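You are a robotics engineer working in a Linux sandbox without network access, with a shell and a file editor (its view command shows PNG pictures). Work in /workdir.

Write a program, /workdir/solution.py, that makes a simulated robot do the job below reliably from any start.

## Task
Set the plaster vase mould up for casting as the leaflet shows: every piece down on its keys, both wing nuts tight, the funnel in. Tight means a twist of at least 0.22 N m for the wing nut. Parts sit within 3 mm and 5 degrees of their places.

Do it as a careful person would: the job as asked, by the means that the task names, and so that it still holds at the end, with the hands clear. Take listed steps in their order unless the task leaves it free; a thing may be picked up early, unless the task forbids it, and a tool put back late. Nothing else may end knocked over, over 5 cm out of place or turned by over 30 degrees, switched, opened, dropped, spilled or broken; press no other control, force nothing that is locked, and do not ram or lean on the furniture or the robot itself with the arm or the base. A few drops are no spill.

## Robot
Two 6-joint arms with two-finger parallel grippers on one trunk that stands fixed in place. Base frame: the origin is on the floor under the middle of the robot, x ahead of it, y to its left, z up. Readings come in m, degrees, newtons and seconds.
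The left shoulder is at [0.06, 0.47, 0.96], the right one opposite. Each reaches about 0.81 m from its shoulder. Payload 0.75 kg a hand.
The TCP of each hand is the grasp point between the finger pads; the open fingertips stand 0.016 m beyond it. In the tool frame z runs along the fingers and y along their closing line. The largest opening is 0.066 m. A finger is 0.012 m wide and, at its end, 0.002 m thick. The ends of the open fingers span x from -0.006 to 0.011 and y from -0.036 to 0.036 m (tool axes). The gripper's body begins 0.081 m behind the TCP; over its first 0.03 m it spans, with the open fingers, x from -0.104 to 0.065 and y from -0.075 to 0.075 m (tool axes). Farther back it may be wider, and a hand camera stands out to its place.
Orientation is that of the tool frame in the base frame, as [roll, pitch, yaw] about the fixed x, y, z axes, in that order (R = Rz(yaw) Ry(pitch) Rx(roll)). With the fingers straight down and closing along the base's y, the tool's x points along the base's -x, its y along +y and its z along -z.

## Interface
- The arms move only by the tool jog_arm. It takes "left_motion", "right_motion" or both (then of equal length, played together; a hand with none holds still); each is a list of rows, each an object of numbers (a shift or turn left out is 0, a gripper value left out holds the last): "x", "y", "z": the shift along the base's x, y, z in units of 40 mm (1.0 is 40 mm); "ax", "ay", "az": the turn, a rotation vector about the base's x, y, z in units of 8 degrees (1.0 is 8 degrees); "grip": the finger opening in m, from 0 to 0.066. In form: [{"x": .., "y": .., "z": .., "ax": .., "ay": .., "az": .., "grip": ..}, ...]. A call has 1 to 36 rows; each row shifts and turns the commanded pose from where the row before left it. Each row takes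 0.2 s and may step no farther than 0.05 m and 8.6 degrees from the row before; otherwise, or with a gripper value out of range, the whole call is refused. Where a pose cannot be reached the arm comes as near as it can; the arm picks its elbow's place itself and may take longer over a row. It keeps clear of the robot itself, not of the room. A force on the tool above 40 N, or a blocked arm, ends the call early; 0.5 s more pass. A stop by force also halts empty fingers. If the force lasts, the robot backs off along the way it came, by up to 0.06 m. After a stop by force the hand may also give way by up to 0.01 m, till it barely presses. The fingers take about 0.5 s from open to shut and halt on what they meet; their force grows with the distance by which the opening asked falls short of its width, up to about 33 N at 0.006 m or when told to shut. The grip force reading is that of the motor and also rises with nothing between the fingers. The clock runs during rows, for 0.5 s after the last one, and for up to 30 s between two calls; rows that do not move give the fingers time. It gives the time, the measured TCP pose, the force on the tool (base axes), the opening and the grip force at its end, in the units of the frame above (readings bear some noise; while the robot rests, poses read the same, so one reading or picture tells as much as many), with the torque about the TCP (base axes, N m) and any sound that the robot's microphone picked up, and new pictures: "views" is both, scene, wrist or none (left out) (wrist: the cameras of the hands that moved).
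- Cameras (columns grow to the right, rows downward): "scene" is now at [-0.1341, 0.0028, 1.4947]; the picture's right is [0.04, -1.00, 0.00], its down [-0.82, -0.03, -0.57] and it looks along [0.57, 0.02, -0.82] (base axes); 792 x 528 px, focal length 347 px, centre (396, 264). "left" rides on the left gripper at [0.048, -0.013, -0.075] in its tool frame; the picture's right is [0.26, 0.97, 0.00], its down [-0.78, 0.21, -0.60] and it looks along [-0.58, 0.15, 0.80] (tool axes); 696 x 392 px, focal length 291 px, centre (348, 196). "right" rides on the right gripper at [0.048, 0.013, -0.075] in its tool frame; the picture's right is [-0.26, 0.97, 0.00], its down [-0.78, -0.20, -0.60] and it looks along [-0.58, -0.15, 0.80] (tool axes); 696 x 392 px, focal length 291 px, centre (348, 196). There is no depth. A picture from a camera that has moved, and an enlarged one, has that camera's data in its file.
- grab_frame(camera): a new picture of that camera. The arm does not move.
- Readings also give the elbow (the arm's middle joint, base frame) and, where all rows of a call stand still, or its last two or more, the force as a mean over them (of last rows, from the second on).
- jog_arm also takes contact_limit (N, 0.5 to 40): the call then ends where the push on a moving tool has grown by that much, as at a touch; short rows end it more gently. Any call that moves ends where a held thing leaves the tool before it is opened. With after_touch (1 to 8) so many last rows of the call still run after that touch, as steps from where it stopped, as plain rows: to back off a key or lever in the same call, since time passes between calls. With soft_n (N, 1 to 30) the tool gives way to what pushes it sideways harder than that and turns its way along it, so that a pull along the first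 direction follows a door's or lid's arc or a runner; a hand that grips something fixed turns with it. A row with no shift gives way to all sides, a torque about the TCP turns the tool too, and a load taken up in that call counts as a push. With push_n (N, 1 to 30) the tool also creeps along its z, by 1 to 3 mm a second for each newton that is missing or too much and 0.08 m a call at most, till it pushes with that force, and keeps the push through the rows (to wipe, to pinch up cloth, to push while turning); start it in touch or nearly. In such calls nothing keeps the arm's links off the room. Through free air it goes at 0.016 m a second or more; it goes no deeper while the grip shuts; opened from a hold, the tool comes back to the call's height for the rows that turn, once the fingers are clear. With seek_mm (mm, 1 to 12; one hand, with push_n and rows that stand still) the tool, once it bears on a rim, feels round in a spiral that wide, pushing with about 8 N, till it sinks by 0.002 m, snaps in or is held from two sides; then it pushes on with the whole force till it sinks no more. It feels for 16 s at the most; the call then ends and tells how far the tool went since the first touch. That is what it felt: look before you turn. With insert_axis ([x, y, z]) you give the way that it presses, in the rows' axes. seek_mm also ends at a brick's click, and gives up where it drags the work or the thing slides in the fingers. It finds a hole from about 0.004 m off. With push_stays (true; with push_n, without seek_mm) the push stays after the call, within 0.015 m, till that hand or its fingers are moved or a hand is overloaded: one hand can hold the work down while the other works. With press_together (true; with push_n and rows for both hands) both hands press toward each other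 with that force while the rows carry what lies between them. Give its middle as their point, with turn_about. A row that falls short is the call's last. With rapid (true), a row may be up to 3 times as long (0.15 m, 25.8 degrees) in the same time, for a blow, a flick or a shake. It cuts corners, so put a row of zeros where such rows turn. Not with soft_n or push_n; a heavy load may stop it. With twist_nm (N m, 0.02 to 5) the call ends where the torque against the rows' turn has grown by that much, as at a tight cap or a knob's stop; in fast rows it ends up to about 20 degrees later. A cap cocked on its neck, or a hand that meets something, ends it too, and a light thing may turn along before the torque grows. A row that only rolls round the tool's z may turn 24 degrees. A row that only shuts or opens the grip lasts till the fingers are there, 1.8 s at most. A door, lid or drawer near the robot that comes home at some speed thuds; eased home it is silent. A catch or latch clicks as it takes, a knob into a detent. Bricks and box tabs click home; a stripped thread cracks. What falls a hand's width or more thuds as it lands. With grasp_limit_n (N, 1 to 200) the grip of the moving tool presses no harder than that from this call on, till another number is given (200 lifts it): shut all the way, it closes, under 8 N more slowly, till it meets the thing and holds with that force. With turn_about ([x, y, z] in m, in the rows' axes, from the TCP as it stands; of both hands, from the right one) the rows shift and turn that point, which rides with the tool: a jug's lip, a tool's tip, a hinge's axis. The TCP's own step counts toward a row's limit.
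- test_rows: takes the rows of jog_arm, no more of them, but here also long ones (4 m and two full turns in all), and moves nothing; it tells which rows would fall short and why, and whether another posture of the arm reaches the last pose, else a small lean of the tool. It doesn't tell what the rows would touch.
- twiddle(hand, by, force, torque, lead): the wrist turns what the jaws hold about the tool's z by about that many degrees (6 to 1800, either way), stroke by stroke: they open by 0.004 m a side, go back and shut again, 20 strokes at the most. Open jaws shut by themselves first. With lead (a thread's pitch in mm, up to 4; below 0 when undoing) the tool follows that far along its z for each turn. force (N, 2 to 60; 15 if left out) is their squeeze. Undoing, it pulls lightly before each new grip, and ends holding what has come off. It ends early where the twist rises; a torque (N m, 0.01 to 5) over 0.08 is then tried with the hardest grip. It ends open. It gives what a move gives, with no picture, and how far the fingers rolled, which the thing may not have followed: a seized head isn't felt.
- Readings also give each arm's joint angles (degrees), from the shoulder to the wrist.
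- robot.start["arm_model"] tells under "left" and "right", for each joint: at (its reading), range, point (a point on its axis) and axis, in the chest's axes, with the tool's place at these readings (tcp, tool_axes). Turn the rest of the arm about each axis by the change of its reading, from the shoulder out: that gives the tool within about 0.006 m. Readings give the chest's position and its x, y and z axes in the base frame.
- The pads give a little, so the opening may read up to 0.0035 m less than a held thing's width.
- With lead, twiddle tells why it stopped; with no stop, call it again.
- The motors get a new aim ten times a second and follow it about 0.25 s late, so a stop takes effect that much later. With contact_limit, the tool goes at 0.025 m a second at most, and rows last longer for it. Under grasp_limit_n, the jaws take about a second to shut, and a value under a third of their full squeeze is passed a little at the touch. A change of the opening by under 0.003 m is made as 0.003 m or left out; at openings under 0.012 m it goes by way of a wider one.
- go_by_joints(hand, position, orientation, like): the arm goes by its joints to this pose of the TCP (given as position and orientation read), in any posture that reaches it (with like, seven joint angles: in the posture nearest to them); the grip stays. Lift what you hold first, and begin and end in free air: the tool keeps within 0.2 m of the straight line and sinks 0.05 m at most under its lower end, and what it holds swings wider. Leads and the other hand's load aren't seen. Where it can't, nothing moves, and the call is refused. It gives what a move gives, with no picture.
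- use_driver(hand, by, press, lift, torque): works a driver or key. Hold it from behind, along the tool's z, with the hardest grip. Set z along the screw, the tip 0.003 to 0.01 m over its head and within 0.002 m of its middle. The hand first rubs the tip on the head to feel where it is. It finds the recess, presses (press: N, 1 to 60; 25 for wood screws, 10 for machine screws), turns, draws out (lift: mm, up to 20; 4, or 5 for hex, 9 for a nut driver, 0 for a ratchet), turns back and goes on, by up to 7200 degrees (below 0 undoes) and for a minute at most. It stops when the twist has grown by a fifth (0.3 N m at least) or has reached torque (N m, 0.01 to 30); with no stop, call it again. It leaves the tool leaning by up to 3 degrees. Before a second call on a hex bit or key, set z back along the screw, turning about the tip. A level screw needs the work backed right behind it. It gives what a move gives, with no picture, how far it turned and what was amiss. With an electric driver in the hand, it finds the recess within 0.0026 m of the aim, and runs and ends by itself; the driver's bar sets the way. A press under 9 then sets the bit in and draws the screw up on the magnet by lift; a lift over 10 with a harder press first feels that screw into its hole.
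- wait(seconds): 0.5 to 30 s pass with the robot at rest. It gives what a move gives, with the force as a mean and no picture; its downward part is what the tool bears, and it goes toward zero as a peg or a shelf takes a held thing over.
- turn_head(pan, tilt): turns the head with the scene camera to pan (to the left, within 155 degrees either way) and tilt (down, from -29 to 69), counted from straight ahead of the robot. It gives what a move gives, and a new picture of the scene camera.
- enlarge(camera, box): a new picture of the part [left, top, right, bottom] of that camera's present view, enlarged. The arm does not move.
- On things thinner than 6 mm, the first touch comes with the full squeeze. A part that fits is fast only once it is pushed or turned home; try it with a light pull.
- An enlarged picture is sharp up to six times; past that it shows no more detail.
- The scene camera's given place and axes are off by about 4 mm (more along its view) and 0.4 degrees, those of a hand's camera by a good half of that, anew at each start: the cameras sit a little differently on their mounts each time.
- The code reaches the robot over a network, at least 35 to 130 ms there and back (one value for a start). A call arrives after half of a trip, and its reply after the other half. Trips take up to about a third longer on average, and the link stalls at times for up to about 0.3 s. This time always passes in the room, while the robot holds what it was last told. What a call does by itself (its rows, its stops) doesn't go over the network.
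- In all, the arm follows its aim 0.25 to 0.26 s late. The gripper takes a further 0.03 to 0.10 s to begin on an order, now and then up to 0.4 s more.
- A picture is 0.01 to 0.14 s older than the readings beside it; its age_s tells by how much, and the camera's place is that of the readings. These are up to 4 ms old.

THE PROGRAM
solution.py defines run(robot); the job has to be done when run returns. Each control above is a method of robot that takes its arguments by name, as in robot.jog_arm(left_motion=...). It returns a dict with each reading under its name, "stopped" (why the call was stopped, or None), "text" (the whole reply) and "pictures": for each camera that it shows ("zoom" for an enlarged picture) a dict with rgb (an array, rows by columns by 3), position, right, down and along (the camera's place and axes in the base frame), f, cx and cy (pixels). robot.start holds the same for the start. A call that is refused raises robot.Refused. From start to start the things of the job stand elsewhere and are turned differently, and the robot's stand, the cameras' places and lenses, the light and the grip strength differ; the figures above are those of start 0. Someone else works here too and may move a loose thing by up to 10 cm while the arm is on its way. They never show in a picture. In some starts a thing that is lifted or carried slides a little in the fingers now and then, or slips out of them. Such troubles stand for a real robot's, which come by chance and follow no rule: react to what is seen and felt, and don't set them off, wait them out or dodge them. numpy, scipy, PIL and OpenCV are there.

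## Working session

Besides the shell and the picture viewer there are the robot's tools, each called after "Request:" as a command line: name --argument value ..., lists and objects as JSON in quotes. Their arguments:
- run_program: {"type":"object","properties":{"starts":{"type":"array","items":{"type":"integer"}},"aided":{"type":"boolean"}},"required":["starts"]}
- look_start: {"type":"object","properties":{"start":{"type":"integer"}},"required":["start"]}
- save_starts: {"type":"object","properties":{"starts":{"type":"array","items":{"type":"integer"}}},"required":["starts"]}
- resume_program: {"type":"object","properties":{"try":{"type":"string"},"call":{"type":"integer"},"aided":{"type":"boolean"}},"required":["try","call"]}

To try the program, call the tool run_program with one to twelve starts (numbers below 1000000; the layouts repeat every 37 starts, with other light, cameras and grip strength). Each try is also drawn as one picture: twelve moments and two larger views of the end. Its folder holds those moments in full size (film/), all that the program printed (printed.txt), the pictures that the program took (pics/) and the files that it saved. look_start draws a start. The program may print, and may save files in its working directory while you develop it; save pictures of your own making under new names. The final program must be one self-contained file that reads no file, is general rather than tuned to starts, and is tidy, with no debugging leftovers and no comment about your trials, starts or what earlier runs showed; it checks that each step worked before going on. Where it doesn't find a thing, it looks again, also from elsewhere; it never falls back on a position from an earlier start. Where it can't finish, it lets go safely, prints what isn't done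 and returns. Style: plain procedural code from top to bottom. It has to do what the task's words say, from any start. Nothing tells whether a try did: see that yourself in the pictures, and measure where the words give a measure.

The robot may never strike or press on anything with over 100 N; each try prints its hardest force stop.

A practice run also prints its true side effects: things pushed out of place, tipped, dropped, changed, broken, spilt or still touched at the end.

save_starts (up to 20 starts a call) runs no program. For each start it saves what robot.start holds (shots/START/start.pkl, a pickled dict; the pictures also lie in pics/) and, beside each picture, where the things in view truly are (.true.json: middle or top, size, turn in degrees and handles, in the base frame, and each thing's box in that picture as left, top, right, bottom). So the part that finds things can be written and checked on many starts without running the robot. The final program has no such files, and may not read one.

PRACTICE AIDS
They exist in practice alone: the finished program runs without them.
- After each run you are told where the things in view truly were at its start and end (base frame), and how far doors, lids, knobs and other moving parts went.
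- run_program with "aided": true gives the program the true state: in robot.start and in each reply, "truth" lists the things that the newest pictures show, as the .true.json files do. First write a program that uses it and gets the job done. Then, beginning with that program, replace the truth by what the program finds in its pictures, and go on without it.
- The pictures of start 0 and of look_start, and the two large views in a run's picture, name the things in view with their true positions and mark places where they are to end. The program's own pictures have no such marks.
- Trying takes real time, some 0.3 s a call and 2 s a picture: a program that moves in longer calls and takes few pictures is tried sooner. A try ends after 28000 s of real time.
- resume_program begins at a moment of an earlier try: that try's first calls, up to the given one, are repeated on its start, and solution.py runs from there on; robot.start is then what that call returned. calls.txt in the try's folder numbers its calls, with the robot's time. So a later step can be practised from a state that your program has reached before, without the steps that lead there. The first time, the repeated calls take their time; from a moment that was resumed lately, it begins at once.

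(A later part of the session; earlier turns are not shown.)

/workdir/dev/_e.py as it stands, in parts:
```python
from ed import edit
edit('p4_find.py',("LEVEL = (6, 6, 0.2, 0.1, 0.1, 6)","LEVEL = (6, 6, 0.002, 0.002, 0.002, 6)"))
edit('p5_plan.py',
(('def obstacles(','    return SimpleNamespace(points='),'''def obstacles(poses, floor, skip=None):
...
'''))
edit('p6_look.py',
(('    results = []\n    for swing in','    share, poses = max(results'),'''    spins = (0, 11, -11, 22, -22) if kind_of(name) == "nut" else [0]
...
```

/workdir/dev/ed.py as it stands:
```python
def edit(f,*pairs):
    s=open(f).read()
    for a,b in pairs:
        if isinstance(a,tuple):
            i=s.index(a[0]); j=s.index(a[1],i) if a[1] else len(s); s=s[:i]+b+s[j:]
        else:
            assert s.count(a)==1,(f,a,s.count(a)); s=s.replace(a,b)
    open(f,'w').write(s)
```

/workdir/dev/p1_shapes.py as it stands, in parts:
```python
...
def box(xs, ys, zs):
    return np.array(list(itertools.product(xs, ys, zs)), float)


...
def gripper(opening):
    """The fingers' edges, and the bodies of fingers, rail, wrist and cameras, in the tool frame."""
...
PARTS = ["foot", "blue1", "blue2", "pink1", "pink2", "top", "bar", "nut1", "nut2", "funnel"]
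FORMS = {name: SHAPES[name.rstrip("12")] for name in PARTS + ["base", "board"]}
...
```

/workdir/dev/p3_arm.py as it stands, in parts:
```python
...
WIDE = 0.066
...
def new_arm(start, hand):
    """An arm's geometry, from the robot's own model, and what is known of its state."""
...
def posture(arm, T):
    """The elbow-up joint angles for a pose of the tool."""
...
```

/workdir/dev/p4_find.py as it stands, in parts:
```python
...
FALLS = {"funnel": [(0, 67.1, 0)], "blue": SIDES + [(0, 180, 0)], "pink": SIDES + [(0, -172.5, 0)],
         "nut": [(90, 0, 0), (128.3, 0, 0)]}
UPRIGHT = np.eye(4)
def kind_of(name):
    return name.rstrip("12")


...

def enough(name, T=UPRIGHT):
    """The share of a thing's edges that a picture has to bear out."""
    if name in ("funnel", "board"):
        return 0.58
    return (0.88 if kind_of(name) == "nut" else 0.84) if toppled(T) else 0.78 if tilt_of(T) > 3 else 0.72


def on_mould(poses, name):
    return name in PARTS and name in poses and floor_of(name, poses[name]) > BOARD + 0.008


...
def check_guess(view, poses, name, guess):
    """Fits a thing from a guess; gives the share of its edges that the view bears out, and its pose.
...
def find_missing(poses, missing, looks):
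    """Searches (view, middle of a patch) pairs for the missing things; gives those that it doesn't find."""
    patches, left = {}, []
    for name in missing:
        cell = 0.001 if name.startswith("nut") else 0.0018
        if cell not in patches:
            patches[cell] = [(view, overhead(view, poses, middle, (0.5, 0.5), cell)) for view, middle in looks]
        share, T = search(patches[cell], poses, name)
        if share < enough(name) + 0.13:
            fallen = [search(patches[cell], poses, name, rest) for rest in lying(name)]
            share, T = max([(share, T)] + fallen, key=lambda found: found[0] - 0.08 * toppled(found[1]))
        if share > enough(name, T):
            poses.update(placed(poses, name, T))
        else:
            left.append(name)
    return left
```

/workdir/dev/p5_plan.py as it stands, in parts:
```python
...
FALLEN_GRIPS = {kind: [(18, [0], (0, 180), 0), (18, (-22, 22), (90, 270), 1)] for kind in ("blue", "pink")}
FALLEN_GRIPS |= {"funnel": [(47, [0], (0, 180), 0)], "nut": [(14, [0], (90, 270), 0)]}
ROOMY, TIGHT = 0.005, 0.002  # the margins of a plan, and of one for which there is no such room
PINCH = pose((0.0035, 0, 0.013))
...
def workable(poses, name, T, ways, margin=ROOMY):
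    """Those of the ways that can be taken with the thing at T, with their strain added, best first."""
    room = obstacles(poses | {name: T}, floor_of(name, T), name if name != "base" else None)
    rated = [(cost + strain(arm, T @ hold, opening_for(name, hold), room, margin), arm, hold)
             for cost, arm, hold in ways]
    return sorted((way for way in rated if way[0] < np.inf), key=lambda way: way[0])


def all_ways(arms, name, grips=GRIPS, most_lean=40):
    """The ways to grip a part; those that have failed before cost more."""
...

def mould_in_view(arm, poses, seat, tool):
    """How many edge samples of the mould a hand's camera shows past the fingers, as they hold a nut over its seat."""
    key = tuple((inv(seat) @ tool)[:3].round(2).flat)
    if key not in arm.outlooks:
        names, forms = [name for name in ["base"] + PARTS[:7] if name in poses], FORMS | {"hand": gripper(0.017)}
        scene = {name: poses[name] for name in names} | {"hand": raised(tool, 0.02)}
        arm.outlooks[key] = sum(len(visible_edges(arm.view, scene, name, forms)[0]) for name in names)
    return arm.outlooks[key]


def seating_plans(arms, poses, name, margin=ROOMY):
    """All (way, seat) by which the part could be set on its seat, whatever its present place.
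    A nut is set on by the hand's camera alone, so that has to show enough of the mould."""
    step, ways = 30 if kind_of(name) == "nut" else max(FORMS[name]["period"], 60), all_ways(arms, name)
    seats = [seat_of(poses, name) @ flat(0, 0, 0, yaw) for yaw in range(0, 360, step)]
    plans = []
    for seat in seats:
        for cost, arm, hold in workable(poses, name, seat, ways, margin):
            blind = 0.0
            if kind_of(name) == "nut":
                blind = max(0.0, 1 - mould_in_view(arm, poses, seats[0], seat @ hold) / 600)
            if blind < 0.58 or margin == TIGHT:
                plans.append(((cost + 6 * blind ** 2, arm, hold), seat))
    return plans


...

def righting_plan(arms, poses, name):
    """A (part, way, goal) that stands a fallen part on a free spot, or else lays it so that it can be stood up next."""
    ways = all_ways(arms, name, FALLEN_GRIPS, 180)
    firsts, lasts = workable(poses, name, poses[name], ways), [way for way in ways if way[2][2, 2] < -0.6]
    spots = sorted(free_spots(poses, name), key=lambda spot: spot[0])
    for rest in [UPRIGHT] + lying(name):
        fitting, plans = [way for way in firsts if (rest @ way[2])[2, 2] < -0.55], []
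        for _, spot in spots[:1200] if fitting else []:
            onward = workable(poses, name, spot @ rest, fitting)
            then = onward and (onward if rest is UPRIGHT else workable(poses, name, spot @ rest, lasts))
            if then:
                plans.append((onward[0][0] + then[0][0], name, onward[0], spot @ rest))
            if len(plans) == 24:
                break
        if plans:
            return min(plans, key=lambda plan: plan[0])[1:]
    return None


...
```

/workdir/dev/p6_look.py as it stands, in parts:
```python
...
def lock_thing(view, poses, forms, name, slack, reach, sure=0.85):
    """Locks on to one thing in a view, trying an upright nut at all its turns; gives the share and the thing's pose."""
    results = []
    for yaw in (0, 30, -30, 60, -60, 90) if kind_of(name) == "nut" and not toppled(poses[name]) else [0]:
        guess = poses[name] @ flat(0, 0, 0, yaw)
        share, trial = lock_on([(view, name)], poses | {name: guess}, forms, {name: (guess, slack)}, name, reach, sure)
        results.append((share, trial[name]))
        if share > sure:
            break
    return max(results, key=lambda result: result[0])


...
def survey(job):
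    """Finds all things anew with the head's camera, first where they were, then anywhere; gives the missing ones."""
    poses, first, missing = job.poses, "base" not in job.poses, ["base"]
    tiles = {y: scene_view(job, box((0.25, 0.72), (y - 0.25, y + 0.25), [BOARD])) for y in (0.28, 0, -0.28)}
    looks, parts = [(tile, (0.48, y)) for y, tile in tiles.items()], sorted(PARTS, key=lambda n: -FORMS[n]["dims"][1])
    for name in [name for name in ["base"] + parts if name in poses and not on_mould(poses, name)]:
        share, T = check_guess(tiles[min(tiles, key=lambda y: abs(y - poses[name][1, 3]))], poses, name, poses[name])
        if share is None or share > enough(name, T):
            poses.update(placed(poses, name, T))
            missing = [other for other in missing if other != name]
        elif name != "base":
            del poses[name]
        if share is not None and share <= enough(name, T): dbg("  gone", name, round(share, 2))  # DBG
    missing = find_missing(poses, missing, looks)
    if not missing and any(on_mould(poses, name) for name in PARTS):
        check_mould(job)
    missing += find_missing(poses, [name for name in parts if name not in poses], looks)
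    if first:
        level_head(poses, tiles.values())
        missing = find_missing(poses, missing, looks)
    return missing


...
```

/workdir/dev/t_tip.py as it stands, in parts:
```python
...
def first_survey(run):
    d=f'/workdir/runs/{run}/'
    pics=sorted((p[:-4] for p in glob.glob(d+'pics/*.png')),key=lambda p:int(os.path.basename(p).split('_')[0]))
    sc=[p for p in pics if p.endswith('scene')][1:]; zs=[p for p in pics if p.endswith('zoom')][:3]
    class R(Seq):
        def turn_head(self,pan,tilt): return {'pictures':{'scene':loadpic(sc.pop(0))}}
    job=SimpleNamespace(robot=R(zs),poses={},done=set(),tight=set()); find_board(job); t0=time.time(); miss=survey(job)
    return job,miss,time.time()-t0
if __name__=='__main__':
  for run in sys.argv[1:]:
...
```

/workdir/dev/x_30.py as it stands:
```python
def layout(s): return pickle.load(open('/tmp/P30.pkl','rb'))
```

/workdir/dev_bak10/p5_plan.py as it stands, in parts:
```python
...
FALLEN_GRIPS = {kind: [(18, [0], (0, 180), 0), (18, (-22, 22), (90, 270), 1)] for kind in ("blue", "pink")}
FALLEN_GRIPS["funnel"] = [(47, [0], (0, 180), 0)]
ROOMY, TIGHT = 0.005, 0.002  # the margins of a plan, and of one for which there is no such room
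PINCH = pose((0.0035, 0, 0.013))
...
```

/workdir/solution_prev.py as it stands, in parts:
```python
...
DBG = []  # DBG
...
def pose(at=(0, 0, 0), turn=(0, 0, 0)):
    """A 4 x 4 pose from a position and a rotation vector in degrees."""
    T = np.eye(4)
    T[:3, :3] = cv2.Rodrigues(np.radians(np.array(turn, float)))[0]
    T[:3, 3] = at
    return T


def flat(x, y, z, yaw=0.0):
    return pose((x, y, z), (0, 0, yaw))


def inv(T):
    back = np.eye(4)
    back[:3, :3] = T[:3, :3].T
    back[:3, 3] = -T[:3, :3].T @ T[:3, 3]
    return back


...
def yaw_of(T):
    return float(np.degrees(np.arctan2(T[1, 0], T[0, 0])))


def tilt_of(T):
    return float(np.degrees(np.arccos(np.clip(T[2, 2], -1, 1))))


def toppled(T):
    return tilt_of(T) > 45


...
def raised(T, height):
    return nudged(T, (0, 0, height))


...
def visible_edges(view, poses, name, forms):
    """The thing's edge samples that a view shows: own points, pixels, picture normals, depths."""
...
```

View /tmp/a.png

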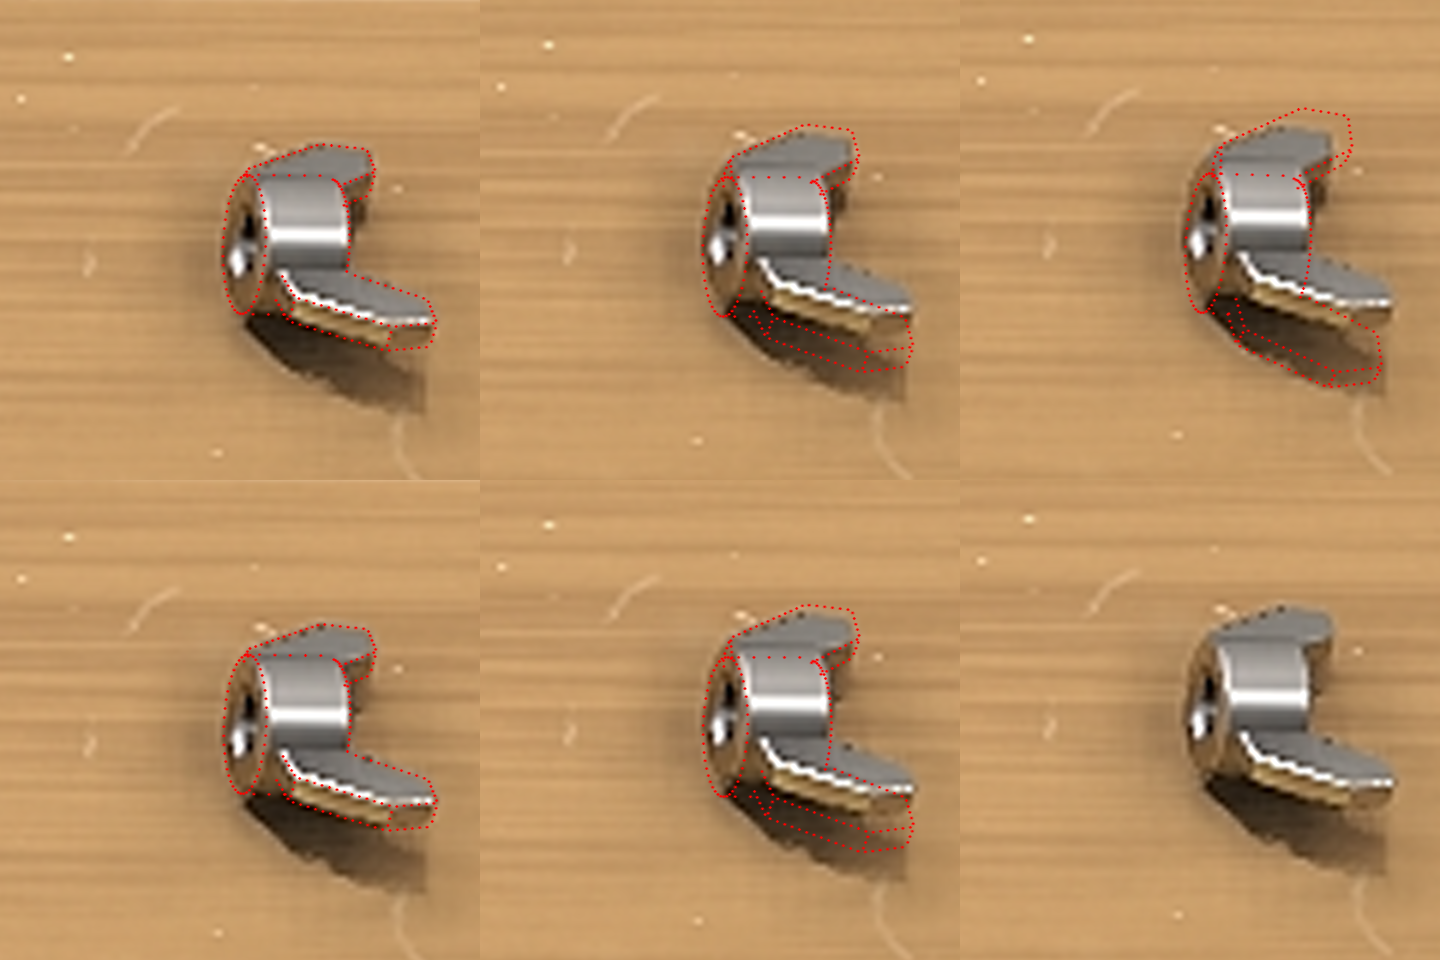

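```bash
cd /workdir/dev; python3 - <<'E'
from ed import edit
from scipy.spatial.transform import Rotation as R
print((R.from_euler('x',90,degrees=True)*R.from_euler('z',11.25,degrees=True)).as_rotvec(degrees=True))
edit('p4_find.py',
('''         "nut": [(90, 0, 0), (128.3, 0, 0)]}''',
'''         "nut": [(90, 0, 0), (89.7, -8.8, 8.8), (89.7, 8.8, -8.8), (128.3, 0, 0)]}  # on its hub, or on its wings too'''),
(('def enough','def on_mould'),
'''def enough(name, T=UPRIGHT, known=False):
    """The share of a thing's edges that a picture has to bear out."""
    if name in ("funnel", "board"):
        return 0.58
    return 0.86 if toppled(T) and not known else 0.78 if tilt_of(T) > 3 else 0.72


def spins_of(name, T):
    """The turns about its own axis at which a thing is tried: all for an upright nut, slight ones on its side."""
    if kind_of(name) != "nut" or tilt_of(T) > 110:
        return [0]
    return (0, 11.25, -11.25, 22.5, -22.5) if toppled(T) else (0, 30, -30, 60, -60, 90)


'''),
('''    """Searches (view, middle of a patch) pairs for the missing things; gives those that it doesn't find."""
    patches, left = {}, []
''','''    """Searches (view, middle of a patch) pairs for the missing things; gives those that it doesn't find.
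    Only the head's pictures are fine enough to tell a fallen nut from other clutter."""
    patches, left, fine = {}, [], all(view["rig"] == "head" for view, _ in looks)
'''),
('''        if share < enough(name) + 0.13:''','''        if share < enough(name) + 0.13 and (fine or kind_of(name) != "nut"):'''))
edit('p6_look.py',
('''trying an upright nut at all its turns''','''trying a nut at several turns'''),
('''    for yaw in (0, 30, -30, 60, -60, 90) if kind_of(name) == "nut" and not toppled(poses[name]) else [0]:
        guess = poses[name] @ flat(0, 0, 0, yaw)
''','''    for spin in spins_of(name, poses[name]):
        guess = poses[name] @ flat(0, 0, 0, spin)
'''),
('''        share, T = check_guess(tiles[min(tiles, key=lambda y: abs(y - poses[name][1, 3]))], poses, name, poses[name])
        if share is None or share > enough(name, T):
''','''        tile, last = tiles[min(tiles, key=lambda y: abs(y - poses[name][1, 3]))], poses[name]
        checks = [check_guess(tile, poses, name, last @ flat(0, 0, 0, spin))
                  for spin in (spins_of(name, last) if toppled(last) else [0])]
        share, T = max(checks, key=lambda check: (check[0] or 0.0) + 0.04 * (check is checks[0]))
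        if share is None or share > enough(name, T, True):
'''),
('''share <= enough(name, T): dbg''','''share <= enough(name, T, True): dbg'''),
('''box((0.25, 0.72), (y - 0.25''','''box((0.24, 0.72), (y - 0.25'''))
edit('p5_plan.py',
('''FALLEN_GRIPS |= {"funnel": [(47, [0], (0, 180), 0)], "nut": [(14, [0], (90, 270), 0)]}''',
'''FALLEN_GRIPS["funnel"] = [(47, [0], (0, 180), 0)]
FALLEN_GRIPS["nut"] = [(14, [0], (90, 270), 0), (16, [-1.2], (79, 101), 1), (16, [1.2], (259, 281), 1)]'''),
(('def mould_in_view','def seating_plans'),
'''def edges_in_view(arm, poses, names, tool, opening):
    """How many edge samples of these things a hand's camera shows past the fingers, from a little over a pose."""
    scene = {name: poses[name] for name in names if name in poses} | {"hand": raised(tool, 0.02)}
    return sum(len(visible_edges(arm.view, scene, name, FORMS | {"hand": gripper(opening)})[0])
               for name in names if name in poses)


def mould_in_view(arm, poses, seat, tool):
    """How much of the mould a hand's camera shows as the fingers hold a nut over its seat."""
    key = tuple((inv(seat) @ tool)[:3].round(2).flat)
    if key not in arm.outlooks:
        arm.outlooks[key] = edges_in_view(arm, poses, ["base"] + PARTS[:7], tool, 0.017)
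    return arm.outlooks[key]


'''),
(('def righting_plan','    spots = sorted(free_spots'),
'''def righting_plan(arms, poses, name):
    """A (part, way, goal) that stands a fallen part on a free spot, or else lays it so that it can be stood up next.
    The less the hand's camera shows at the grip, the more a way costs."""
    ways, T = all_ways(arms, name, FALLEN_GRIPS, 180), poses[name]
    firsts = [(cost + 10 * max(0.0, 1 - edges_in_view(arm, poses, FORMS, T @ hold, WIDE) / 900) ** 2, arm, hold)
              for cost, arm, hold in workable(poses, name, T, ways)]
    lasts = [way for way in ways if way[2][2, 2] < -0.6]
'''))
E
cat > /tmp/r30.py <<'E'
import sys; run=sys.argv[1]; roll=float(sys.argv[2]); sys.argv=sys.argv[:1]
exec(open('/workdir/dev/t_tip.py').read().split("if __name__")[0])
job,miss,t=first_survey(run); P={k:v for k,v in job.poses.items() if k!='head'}; pickle.dump(P,open('/tmp/P30.pkl','wb'))
print(run,miss,round(t),[d[2:40] for d in DBG if 'nut2' in d])
st=pickle.load(open('/workdir/shots/30/start.pkl','rb')); arms=[new_arm(st,h) for h in('left','right')]
def d(T): return f"{T[:3,3].round(3)} tilt {tilt_of(T):.0f} yaw {yaw_of(T):.0f} roll {np.degrees(np.arcsin(T[2,0])):.0f}"
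def lean(T): return f"lean {np.degrees(np.arccos(-T[2,2])):.0f} dir {T[:2,2].round(2)} x {T[:,0][:3].round(2)} roll {np.degrees(np.arcsin(T[2,1])):.0f} pinch {(T@PINCH)[2,3]:.4f}"
for k in range(3):
    ways=workable(P,'nut2',P['nut2'],all_ways(arms,'nut2',FALLEN_GRIPS,180))
    for c,a,h in ways[:6]: print('   ',round(c,1),a.name,lean(P['nut2']@h),edges_in_view(a,P,FORMS,P['nut2']@h,WIDE))
    t0=time.time(); plan=righting_plan(arms,P,'nut2'); print(round(time.time()-t0),'s')
    _,(c,arm,h),goal=plan
    print(d(P['nut2']),'->',d(goal),round(c,1),arm.name,'\n  ',lean(P['nut2']@h),'\n  ',lean(goal@h),posture(arm,P['nut2']@h).round(),posture(arm,goal@h).round())
    P['nut2']=goal@flat(0,0,0,roll)
    if not toppled(goal): break
E
python3 /tmp/r30.py 034_start104 11.25 > /tmp/o1 2>&1 & python3 /tmp/r30.py 034_start141 -11.25 > /tmp/o2 2>&1; wait; cat /tmp/o1 /tmp/o2
```

```text
[89.6846578  -8.83316781  8.83316781]
Traceback (most recent call last):
  File "/tmp/r30.py", line 3, in <module>
    job,miss,t=first_survey(run); P={k:v for k,v in job.poses.items() if k!='head'}; pickle.dump(P,open('/tmp/P30.pkl','wb'))
               ~~~~~~~~~~~~^^^^^
  File "<string>", line 9, in first_survey
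  File "/workdir/dev/p9_run.py", line 13, in find_board
    picture = job.robot.turn_head(pan=pan, tilt=tilt)["pictures"]["scene"]
              ~~~~~~~~~~~~~~~~~~~^^^^^^^^^^^^^^^^^^^^
  File "<string>", line 8, in turn_head
IndexError: pop from empty list
Traceback (most recent call last):
  File "/tmp/r30.py", line 3, in <module>
    job,miss,t=first_survey(run); P={k:v for k,v in job.poses.items() if k!='head'}; pickle.dump(P,open('/tmp/P30.pkl','wb'))
               ~~~~~~~~~~~~^^^^^
  File "<string>", line 9, in first_survey
  File "/workdir/dev/p9_run.py", line 13, in find_board
    picture = job.robot.turn_head(pan=pan, tilt=tilt)["pictures"]["scene"]
              ~~~~~~~~~~~~~~~~~~~^^^^^^^^^^^^^^^^^^^^
  File "<string>", line 8, in turn_head
IndexError: pop from empty list
```

```bash
cd /workdir; ls; ls dev; cat /tmp/r30.py; cat dev/t_tip.py
```

```text
dev
dev_bak1
dev_bak10
dev_bak2
dev_bak3
dev_bak4
dev_bak5
dev_bak6
dev_bak7
dev_bak8
dev_bak9
final_v1.py
pics
runs
shots
solution.py
solution_prev.py
start0
_e.py
b.py
basic.py
build.py
ed.py
ev.sh
g.py
o.py
p0_head.py
p1_shapes.py
p2_fit.py
p3_arm.py
p4_find.py
p5_plan.py
p6_look.py
p7_handle.py
p8_nut.py
p9_run.py
parfit.py
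r_sight.py
seg.sh
sheet.py
t_id.py
t_id2.py
t_mock.py
t_mould.py
t_plan.py
t_right.py
t_sight.py
t_tip.py
t_top.py
tools.py
v.sh
x_30.py
x_data.py
x_err.py
x_force.py
x_hit.py
x_id.py
x_nut.py
x_pl.py
x_pl2.py
x_top.py
import sys; run=sys.argv[1]; roll=float(sys.argv[2]); sys.argv=sys.argv[:1]
exec(open('/workdir/dev/t_tip.py').read().split("if __name__")[0])
job,miss,t=first_survey(run); P={k:v for k,v in job.poses.items() if k!='head'}; pickle.dump(P,open('/tmp/P30.pkl','wb'))
print(run,miss,round(t),[d[2:40] for d in DBG if 'nut2' in d])
st=pickle.load(open('/workdir/shots/30/start.pkl','rb')); arms=[new_arm(st,h) for h in('left','right')]
def d(T): return f"{T[:3,3].round(3)} tilt {tilt_of(T):.0f} yaw {yaw_of(T):.0f} roll {np.degrees(np.arcsin(T[2,0])):.0f}"
def lean(T): return f"lean {np.degrees(np.arccos(-T[2,2])):.0f} dir {T[:2,2].round(2)} x {T[:,0][:3].round(2)} roll {np.degrees(np.arcsin(T[2,1])):.0f} pinch {(T@PINCH)[2,3]:.4f}"
for k in range(3):
    ways=workable(P,'nut2',P['nut2'],all_ways(arms,'nut2',FALLEN_GRIPS,180))
    for c,a,h in ways[:6]: print('   ',round(c,1),a.name,lean(P['nut2']@h),edges_in_view(a,P,FORMS,P['nut2']@h,WIDE))
    t0=time.time(); plan=righting_plan(arms,P,'nut2'); print(round(time.time()-t0),'s')
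    _,(c,arm,h),goal=plan
    print(d(P['nut2']),'->',d(goal),round(c,1),arm.name,'\n  ',lean(P['nut2']@h),'\n  ',lean(goal@h),posture(arm,P['nut2']@h).round(),posture(arm,goal@h).round())
    P['nut2']=goal@flat(0,0,0,roll)
    if not toppled(goal): break
import os; os.environ['OMP_NUM_THREADS']='1'; os.environ['OPENBLAS_NUM_THREADS']='1'
exec(open('/workdir/dev/tools.py').read())
def first_survey(run):
    d=f'/workdir/runs/{run}/'
    pics=sorted((p[:-4] for p in glob.glob(d+'pics/*.png')),key=lambda p:int(os.path.basename(p).split('_')[0]))
    sc=[p for p in pics if p.endswith('scene')][1:]; zs=[p for p in pics if p.endswith('zoom')][:3]
    class R(Seq):
        def turn_head(self,pan,tilt): return {'pictures':{'scene':loadpic(sc.pop(0))}}
    job=SimpleNamespace(robot=R(zs),poses={},done=set(),tight=set()); find_board(job); t0=time.time(); miss=survey(job)
    return job,miss,time.time()-t0
if __name__=='__main__':
  for run in sys.argv[1:]:
    job,miss,t=first_survey(run); s=int(run.split('start')[1]); TP=start_truth(s%37); off=(job.poses['board']-TP['board'])[:2,3]
    o=[]
    for n,T in job.poses.items():
        if n in PARTS:
            d=min((T[:2,3]-U[:2,3]-off for m,U in TP.items() if kind_of(m)==kind_of(n)),key=size)
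            if size(d)>.004 or tilt_of(T)>1 or floor_of(n,T)<.757: o.append(f"{n} d{(d*1000).round()} tilt {tilt_of(T):.0f} {T[:2,2].round(2)} floor {floor_of(n,T):.3f}")
    print(run,miss,round(t),'s',o,flush=True)
```

```bash
cd /workdir/dev; wc -l p*.py; cat p0_head.py p1_shapes.py
```

```text
    89 p0_head.py
   148 p1_shapes.py
   259 p2_fit.py
   236 p3_arm.py
   204 p4_find.py
   346 p5_plan.py
   283 p6_look.py
   334 p7_handle.py
   141 p8_nut.py
   170 p9_run.py
    31 parfit.py
  2241 total
"""Sets the plaster vase mould up for casting: foot, halves, top, bar, wing nuts, funnel."""
import contextlib
import functools
import itertools
from types import SimpleNamespace

import cv2
import numpy as np
from scipy.optimize import lsq_linear
from scipy.spatial import ConvexHull
from scipy.spatial.transform import Rotation

MM = 0.001
X, Y, Z = np.eye(3)
np.set_printoptions(precision=4, suppress=True, linewidth=170)  # DBG
DBG = []  # DBG
SHOWN = [0]  # DBG
def show(view, poses, names, forms, tag, second=None):  # DBG
    ims = []  # DBG
    for v in (view, second) if second else (view,):  # DBG
        im = v["rgb"].clip(0, 255).astype("uint8")[..., ::-1].copy()  # DBG
        for n in names:  # DBG
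            for p in visible_edges(v, poses, n, forms)[1]: cv2.circle(im, tuple((p * 16).astype(int).tolist()), 10, (0, 0, 255), -1, cv2.LINE_AA, 4)  # DBG
        ims.append(cv2.copyMakeBorder(im, 0, 528 - im.shape[0], 0, 0, cv2.BORDER_CONSTANT) if second else im)  # DBG
    SHOWN[0] += 1; cv2.imwrite(f"o{SHOWN[0]:03d}_{tag}.jpg", np.hstack(ims)); dbg(f"      [o{SHOWN[0]:03d}]")  # DBG
def dbg(*a): DBG.append(' '.join(str(x) for x in a)); open('dbg.txt', 'a').write(DBG[-1] + '\n')  # DBG


# ---------------------------------------------------------------- poses

def pose(at=(0, 0, 0), turn=(0, 0, 0)):
    """A 4 x 4 pose from a position and a rotation vector in degrees."""
    T = np.eye(4)
    T[:3, :3] = cv2.Rodrigues(np.radians(np.array(turn, float)))[0]
    T[:3, 3] = at
    return T


def flat(x, y, z, yaw=0.0):
    return pose((x, y, z), (0, 0, yaw))


def inv(T):
    back = np.eye(4)
    back[:3, :3] = T[:3, :3].T
    back[:3, 3] = -T[:3, :3].T @ T[:3, 3]
    return back


def carry(T, points):
    return np.asarray(points) @ T[:3, :3].T + T[:3, 3]


def size(v):
    return float(np.linalg.norm(v))


def yaw_of(T):
    return float(np.degrees(np.arctan2(T[1, 0], T[0, 0])))


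def tilt_of(T):
    return float(np.degrees(np.arccos(np.clip(T[2, 2], -1, 1))))


def toppled(T):
    return tilt_of(T) > 45


def wrap(angle, period=360.0):
    return (angle + period / 2) % period - period / 2


def gap(goal, now):
    """Shift (m) and turn (degrees), in the outer axes, that take one pose to another."""
    turn = Rotation.from_matrix(goal[:3, :3] @ now[:3, :3].T).as_rotvec(degrees=True)
    return goal[:3, 3] - now[:3, 3], turn


def nudged(T, shift=(0, 0, 0), turn=(0, 0, 0)):
    """The pose shifted, and turned about its own origin, in the outer axes."""
    new = pose(T[:3, 3] + shift, turn)
    new[:3, :3] = new[:3, :3] @ T[:3, :3]
    return new


def raised(T, height):
    return nudged(T, (0, 0, height))


# ---------------------------------------------------------------- shapes (drawn in mm)
# An edge sample is a row: point, tangent, the normals of its two faces, 1 if it is a hollow edge.

def line(a, b, face1, face2, step=2.0):
    a, b = np.array(a, float), np.array(b, float)
    count = max(2, round(size(b - a) / step))
    points = a + np.outer((np.arange(count) + 0.5) / count, b - a)
    rest = np.r_[(b - a) / size(b - a), face1, face2, 0]
    return np.c_[points * MM, np.tile(rest, (count, 1))]


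def arc(x, y, z, radius, face=1, wall=1, slope=0.0, hollow=0, span=360, step=2.0):
    """A level circle between a flat face (up or down) and a wall (outward or inward)."""
    count = max(8, round(np.radians(span) * radius / step))
    a = np.radians(span) * ((np.arange(count) + 0.5) / count - 0.5)
    c, s, o = np.cos(a), np.sin(a), np.zeros(count)
    return np.c_[(x + radius * c) * MM, (y + radius * s) * MM, o + z * MM, -s, c, o,
                 o, o, o + face, wall * c, wall * s, o + slope, o + hollow]


def block(length, width, height, notch=(0, 0)):
    """Edges of a block; notch gives the radii of a cavity in its -x face, below and above."""
    a, b, edges = length / 2, width / 2, []
    for z, face, radius in ((0, -Z, notch[0]), (height, Z, notch[1])):
        edges.append(line((a, -b, z), (a, b, z), face, X))
        for s in (-1, 1):
            edges.append(line((-a, s * b, z), (a, s * b, z), face, s * Y))
            edges.append(line((-a, s * radius, z), (-a, s * b, z), face, -X))
    for sx, sy in itertools.product((-1, 1), repeat=2):
        edges.append(line((sx * a, sy * b, 0), (sx * a, sy * b, height), sx * X, sy * Y))
    return edges


def box(xs, ys, zs):
    return np.array(list(itertools.product(xs, ys, zs)), float)


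def drum(x, y, z0, r0, z1, r1):
    a = np.radians(np.arange(0, 360, 45))
    return np.vstack([np.c_[x + r * np.cos(a), y + r * np.sin(a), 0 * a + z]
                      for z, r in ((z0, r0), (z1, r1))])


def solid(corners):
    """The planes of the convex body round these corners."""
    planes = ConvexHull(np.array(corners, float) * MM).equations
    return planes[np.unique(planes.round(6), axis=0, return_index=True)[1]]


def shape(dims, edges, solids, cones=(), keys=(), period=180, tint=(0, 0, 0)):
    """cones are x, y, z0, r0, z1, r1; keys stand on the top face; period is the symmetry."""
    edges, cones, top = list(edges), list(cones), dims[2]
    for x, y in keys:
        edges += [arc(x, y, top + KEY_HEIGHT, KEY_TIP, slope=0.37),
                  arc(x, y, top, KEY_ROOT, slope=0.37, hollow=1)]
        cones.append((x, y, top, KEY_ROOT, top + KEY_HEIGHT, KEY_TIP))
    edges = np.vstack(edges)
    face = box(*(np.linspace(-0.4, 0.4, int(d / 12) + 2) * d for d in dims[:2]), [top]) * MM
    walls = [drum(x, y, z, r, z, r)[:8:2] * MM for x, y, z0, r0, z1, r1 in cones
             for z, r in np.linspace((z0, r0), (z1, r1), int((z1 - z0) / 6) + 2)]
    rims = np.vstack([edges[::3, :3]] + walls)
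    return {"dims": np.array(dims) * MM, "edges": edges, "period": period, "tint": np.array(tint),
            "cones": np.array(cones, float).reshape(-1, 6) * MM, "solids": [solid(s) for s in solids],
            "corners": np.vstack(solids) * MM, "face": face, "rims": rims, "skin": np.vstack([rims, face])}


def slab(dims, extra=(), notch=(0, 0), solids=(), **more):
    body = box((-dims[0] / 2, dims[0] / 2), (-dims[1] / 2, dims[1] / 2), (0, dims[2]))
    return shape(dims, block(*dims, notch) + list(extra), [body] + list(solids), **more)


def half(notch, keys, sockets, tint):
    holes = [arc(-28, 0, 36, notch[1], wall=-1, span=180), arc(-28, 0, 0, notch[0], face=-1, wall=-1, span=180)]
    holes += [arc(x, y, 0, SOCKET, face=-1, wall=-1) for x, y in sockets]
    return slab((56, 56, 36), holes, notch, keys=keys, period=360, tint=tint)


def wing_nut():
    edges = [arc(0, 0, HUB_TOP, 8.55, step=0.8), arc(0, 0, HUB_TOP, 4.4, wall=-1, step=0.5),
             arc(0, 0, 0, 9, face=-1, step=1.2)]
    solids = [drum(0, 0, 0, 8.8, HUB_TOP - 0.3, 8.8)]
    for s in (-1, 1):
        rim = [np.array([s * r, 0, z])
               for r, z in ((9, 2.3), (14, 3), (20, 14), (19, 19.9), (14, 19.9), (8.8, 11.4))]
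        faces = [s * np.cross(b - a, Y) / size(b - a) * -1 for a, b in zip(rim, rim[1:])]
        for k, face in enumerate(faces):
            edges += [line(rim[k] + 1.9 * side, rim[k + 1] + 1.9 * side, face, side, 1.0)
                      for side in (Y, -Y)]
            if k:
                edges.append(line(rim[k] - 1.6 * Y, rim[k] + 1.6 * Y, faces[k - 1], face, 1.0))
        solids.append([p + 1.9 * side for p in rim for side in (Y, -Y)])
    return shape((40, 18, 20), edges, solids, [(0, 0, 0.5, 9, HUB_TOP - 0.5, 9)])


def funnel():
    edges = [arc(0, 0, 52, 25, step=1.5), arc(0, 0, 52, 23, wall=-1, slope=0.6, step=1.5),
             arc(0, 0, 0, 7.2, face=-1, slope=-0.6, step=1.0), arc(0, 0, SPOUT, 13.3, face=-1, slope=-0.6)]
    return shape((50, 50, 52), edges,
                 [np.vstack([drum(0, 0, SPOUT, 13.3, 42, 25), drum(0, 0, 43, 25, 51.7, 25)]),
                  drum(0, 0, 3, 8.5, SPOUT, 8.5)],
                 [(0, 0, 3, 8.55, SPOUT, 8.55), (0, 0, SPOUT, 13.3, 42, 25), (0, 0, 42, 25, 52, 25)],
                 period=1, tint=(-1, 2, -1))


@functools.lru_cache
def gripper(opening):
    """The fingers' edges, and the bodies of fingers, rail, wrist and cameras, in the tool frame."""
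    edges, solids = [], []
    for s in (-1, 1):
        mirror, out = np.array([1, s, 1]), np.array([0, opening / MM / 2, 0])
        a, b, c, d, e = ((np.array(p) + out) * mirror for p in FINGER_EDGES)
        edges += [line(a, (b[0], a[1], a[2]), -s * Y, Z, 0.5), line(a, c, -s * Y, -X), line(d, e, s * Y, X)]
        solids.append((np.vstack([box((-2, 10), (-0.5, 4), [16.5]), box((-27, 25), (5, 30), [-45]),
                                  box((-30, 30), (7, 32), [-68])]) + out) * mirror)
    solids += [box((-26, 26), (-77, 77), (-108, -78)), box((-40, 35), (-30, 30), (-230, -95)),
               box((44, 65), (-23, 23), (-97, -73)),
               np.vstack([box([-104], (-23, 23), [-94]), box([-60], (-23, 23), [-112]),
                          box((-115, -40), (-23, 23), [-135]), box([-115], (-23, 23), [-115])])]
    return shape((0, 0, 0), edges, solids)


KEY_ROOT, KEY_TIP, KEY_HEIGHT, SOCKET = 5.45, 3.55, 5.6, 6.2
ROD_X, ROD_TOP, HUB_TOP, SPOUT = 76, 148, 10.9, 24
FINGER_EDGES = [(-0.6, -0.6, 15), (7.5, -0.6, 15), (-13.9, 3.1, -22), (8.7, 2.8, 15), (16.4, 17.9, -22)]
SHAPES = {
    "base": shape((200, 110, 14),
                  block(199.8, 109.3, 13.7) + [arc(x, 0, ROD_TOP, 3.05, slope=1, step=0.7) for x in (-ROD_X, ROD_X)],
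                  [box((-99.9, 99.9), (-54.6, 54.6), (0, 13.7))]
                  + [drum(x, 0, 14, 3.7, ROD_TOP - 1, 3.7) for x in (-ROD_X, ROD_X)],
                  cones=[(x, 0, low, r, high, r) for x in (-ROD_X, ROD_X)
                         for low, high, r in ((16, 116, 3.7), (120, ROD_TOP - 2, 3.95))],
                  keys=[(-40, 0), (40, 0)]),
    "foot": slab((112, 56, 18), keys=itertools.product((-45, 45), (-17, 17))),
    "blue": half((12, 19.8), [(3, -18), (3, 18)], [(17, -17), (17, 17)], (-1, 0, 1)),
    "pink": half((20, 9.4), [(17, -9.5), (17, 9.5)], [(3, -18), (3, 18)], (2, -1, -1)),
    "top": slab((112, 56, 16), [arc(0, 0, 16, 9.5, wall=-1, step=1)], tint=(1, 1, -2)),
    "bar": slab((184, 36, 12), [arc(x, 0, 12, r, wall=-1, step=1)
                                for x, r in ((-ROD_X, 4.9), (0, 9.5), (ROD_X, 4.9))]),
    "nut": wing_nut(),
    "funnel": funnel(),
    "board": slab((800, 320, 10), [arc(200, 0, 26, 15, step=1), arc(200, 0, 26, 8, wall=-1, step=1)],
                  solids=[drum(200, 0, 10, 15, 25.7, 15)], cones=[(200, 0, 10, 15, 26, 15)], period=360),
}

PARTS = ["foot", "blue1", "blue2", "pink1", "pink2", "top", "bar", "nut1", "nut2", "funnel"]
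FORMS = {name: SHAPES[name.rstrip("12")] for name in PARTS + ["base", "board"]}
TABLE, BOARD = 0.75, 0.76
```

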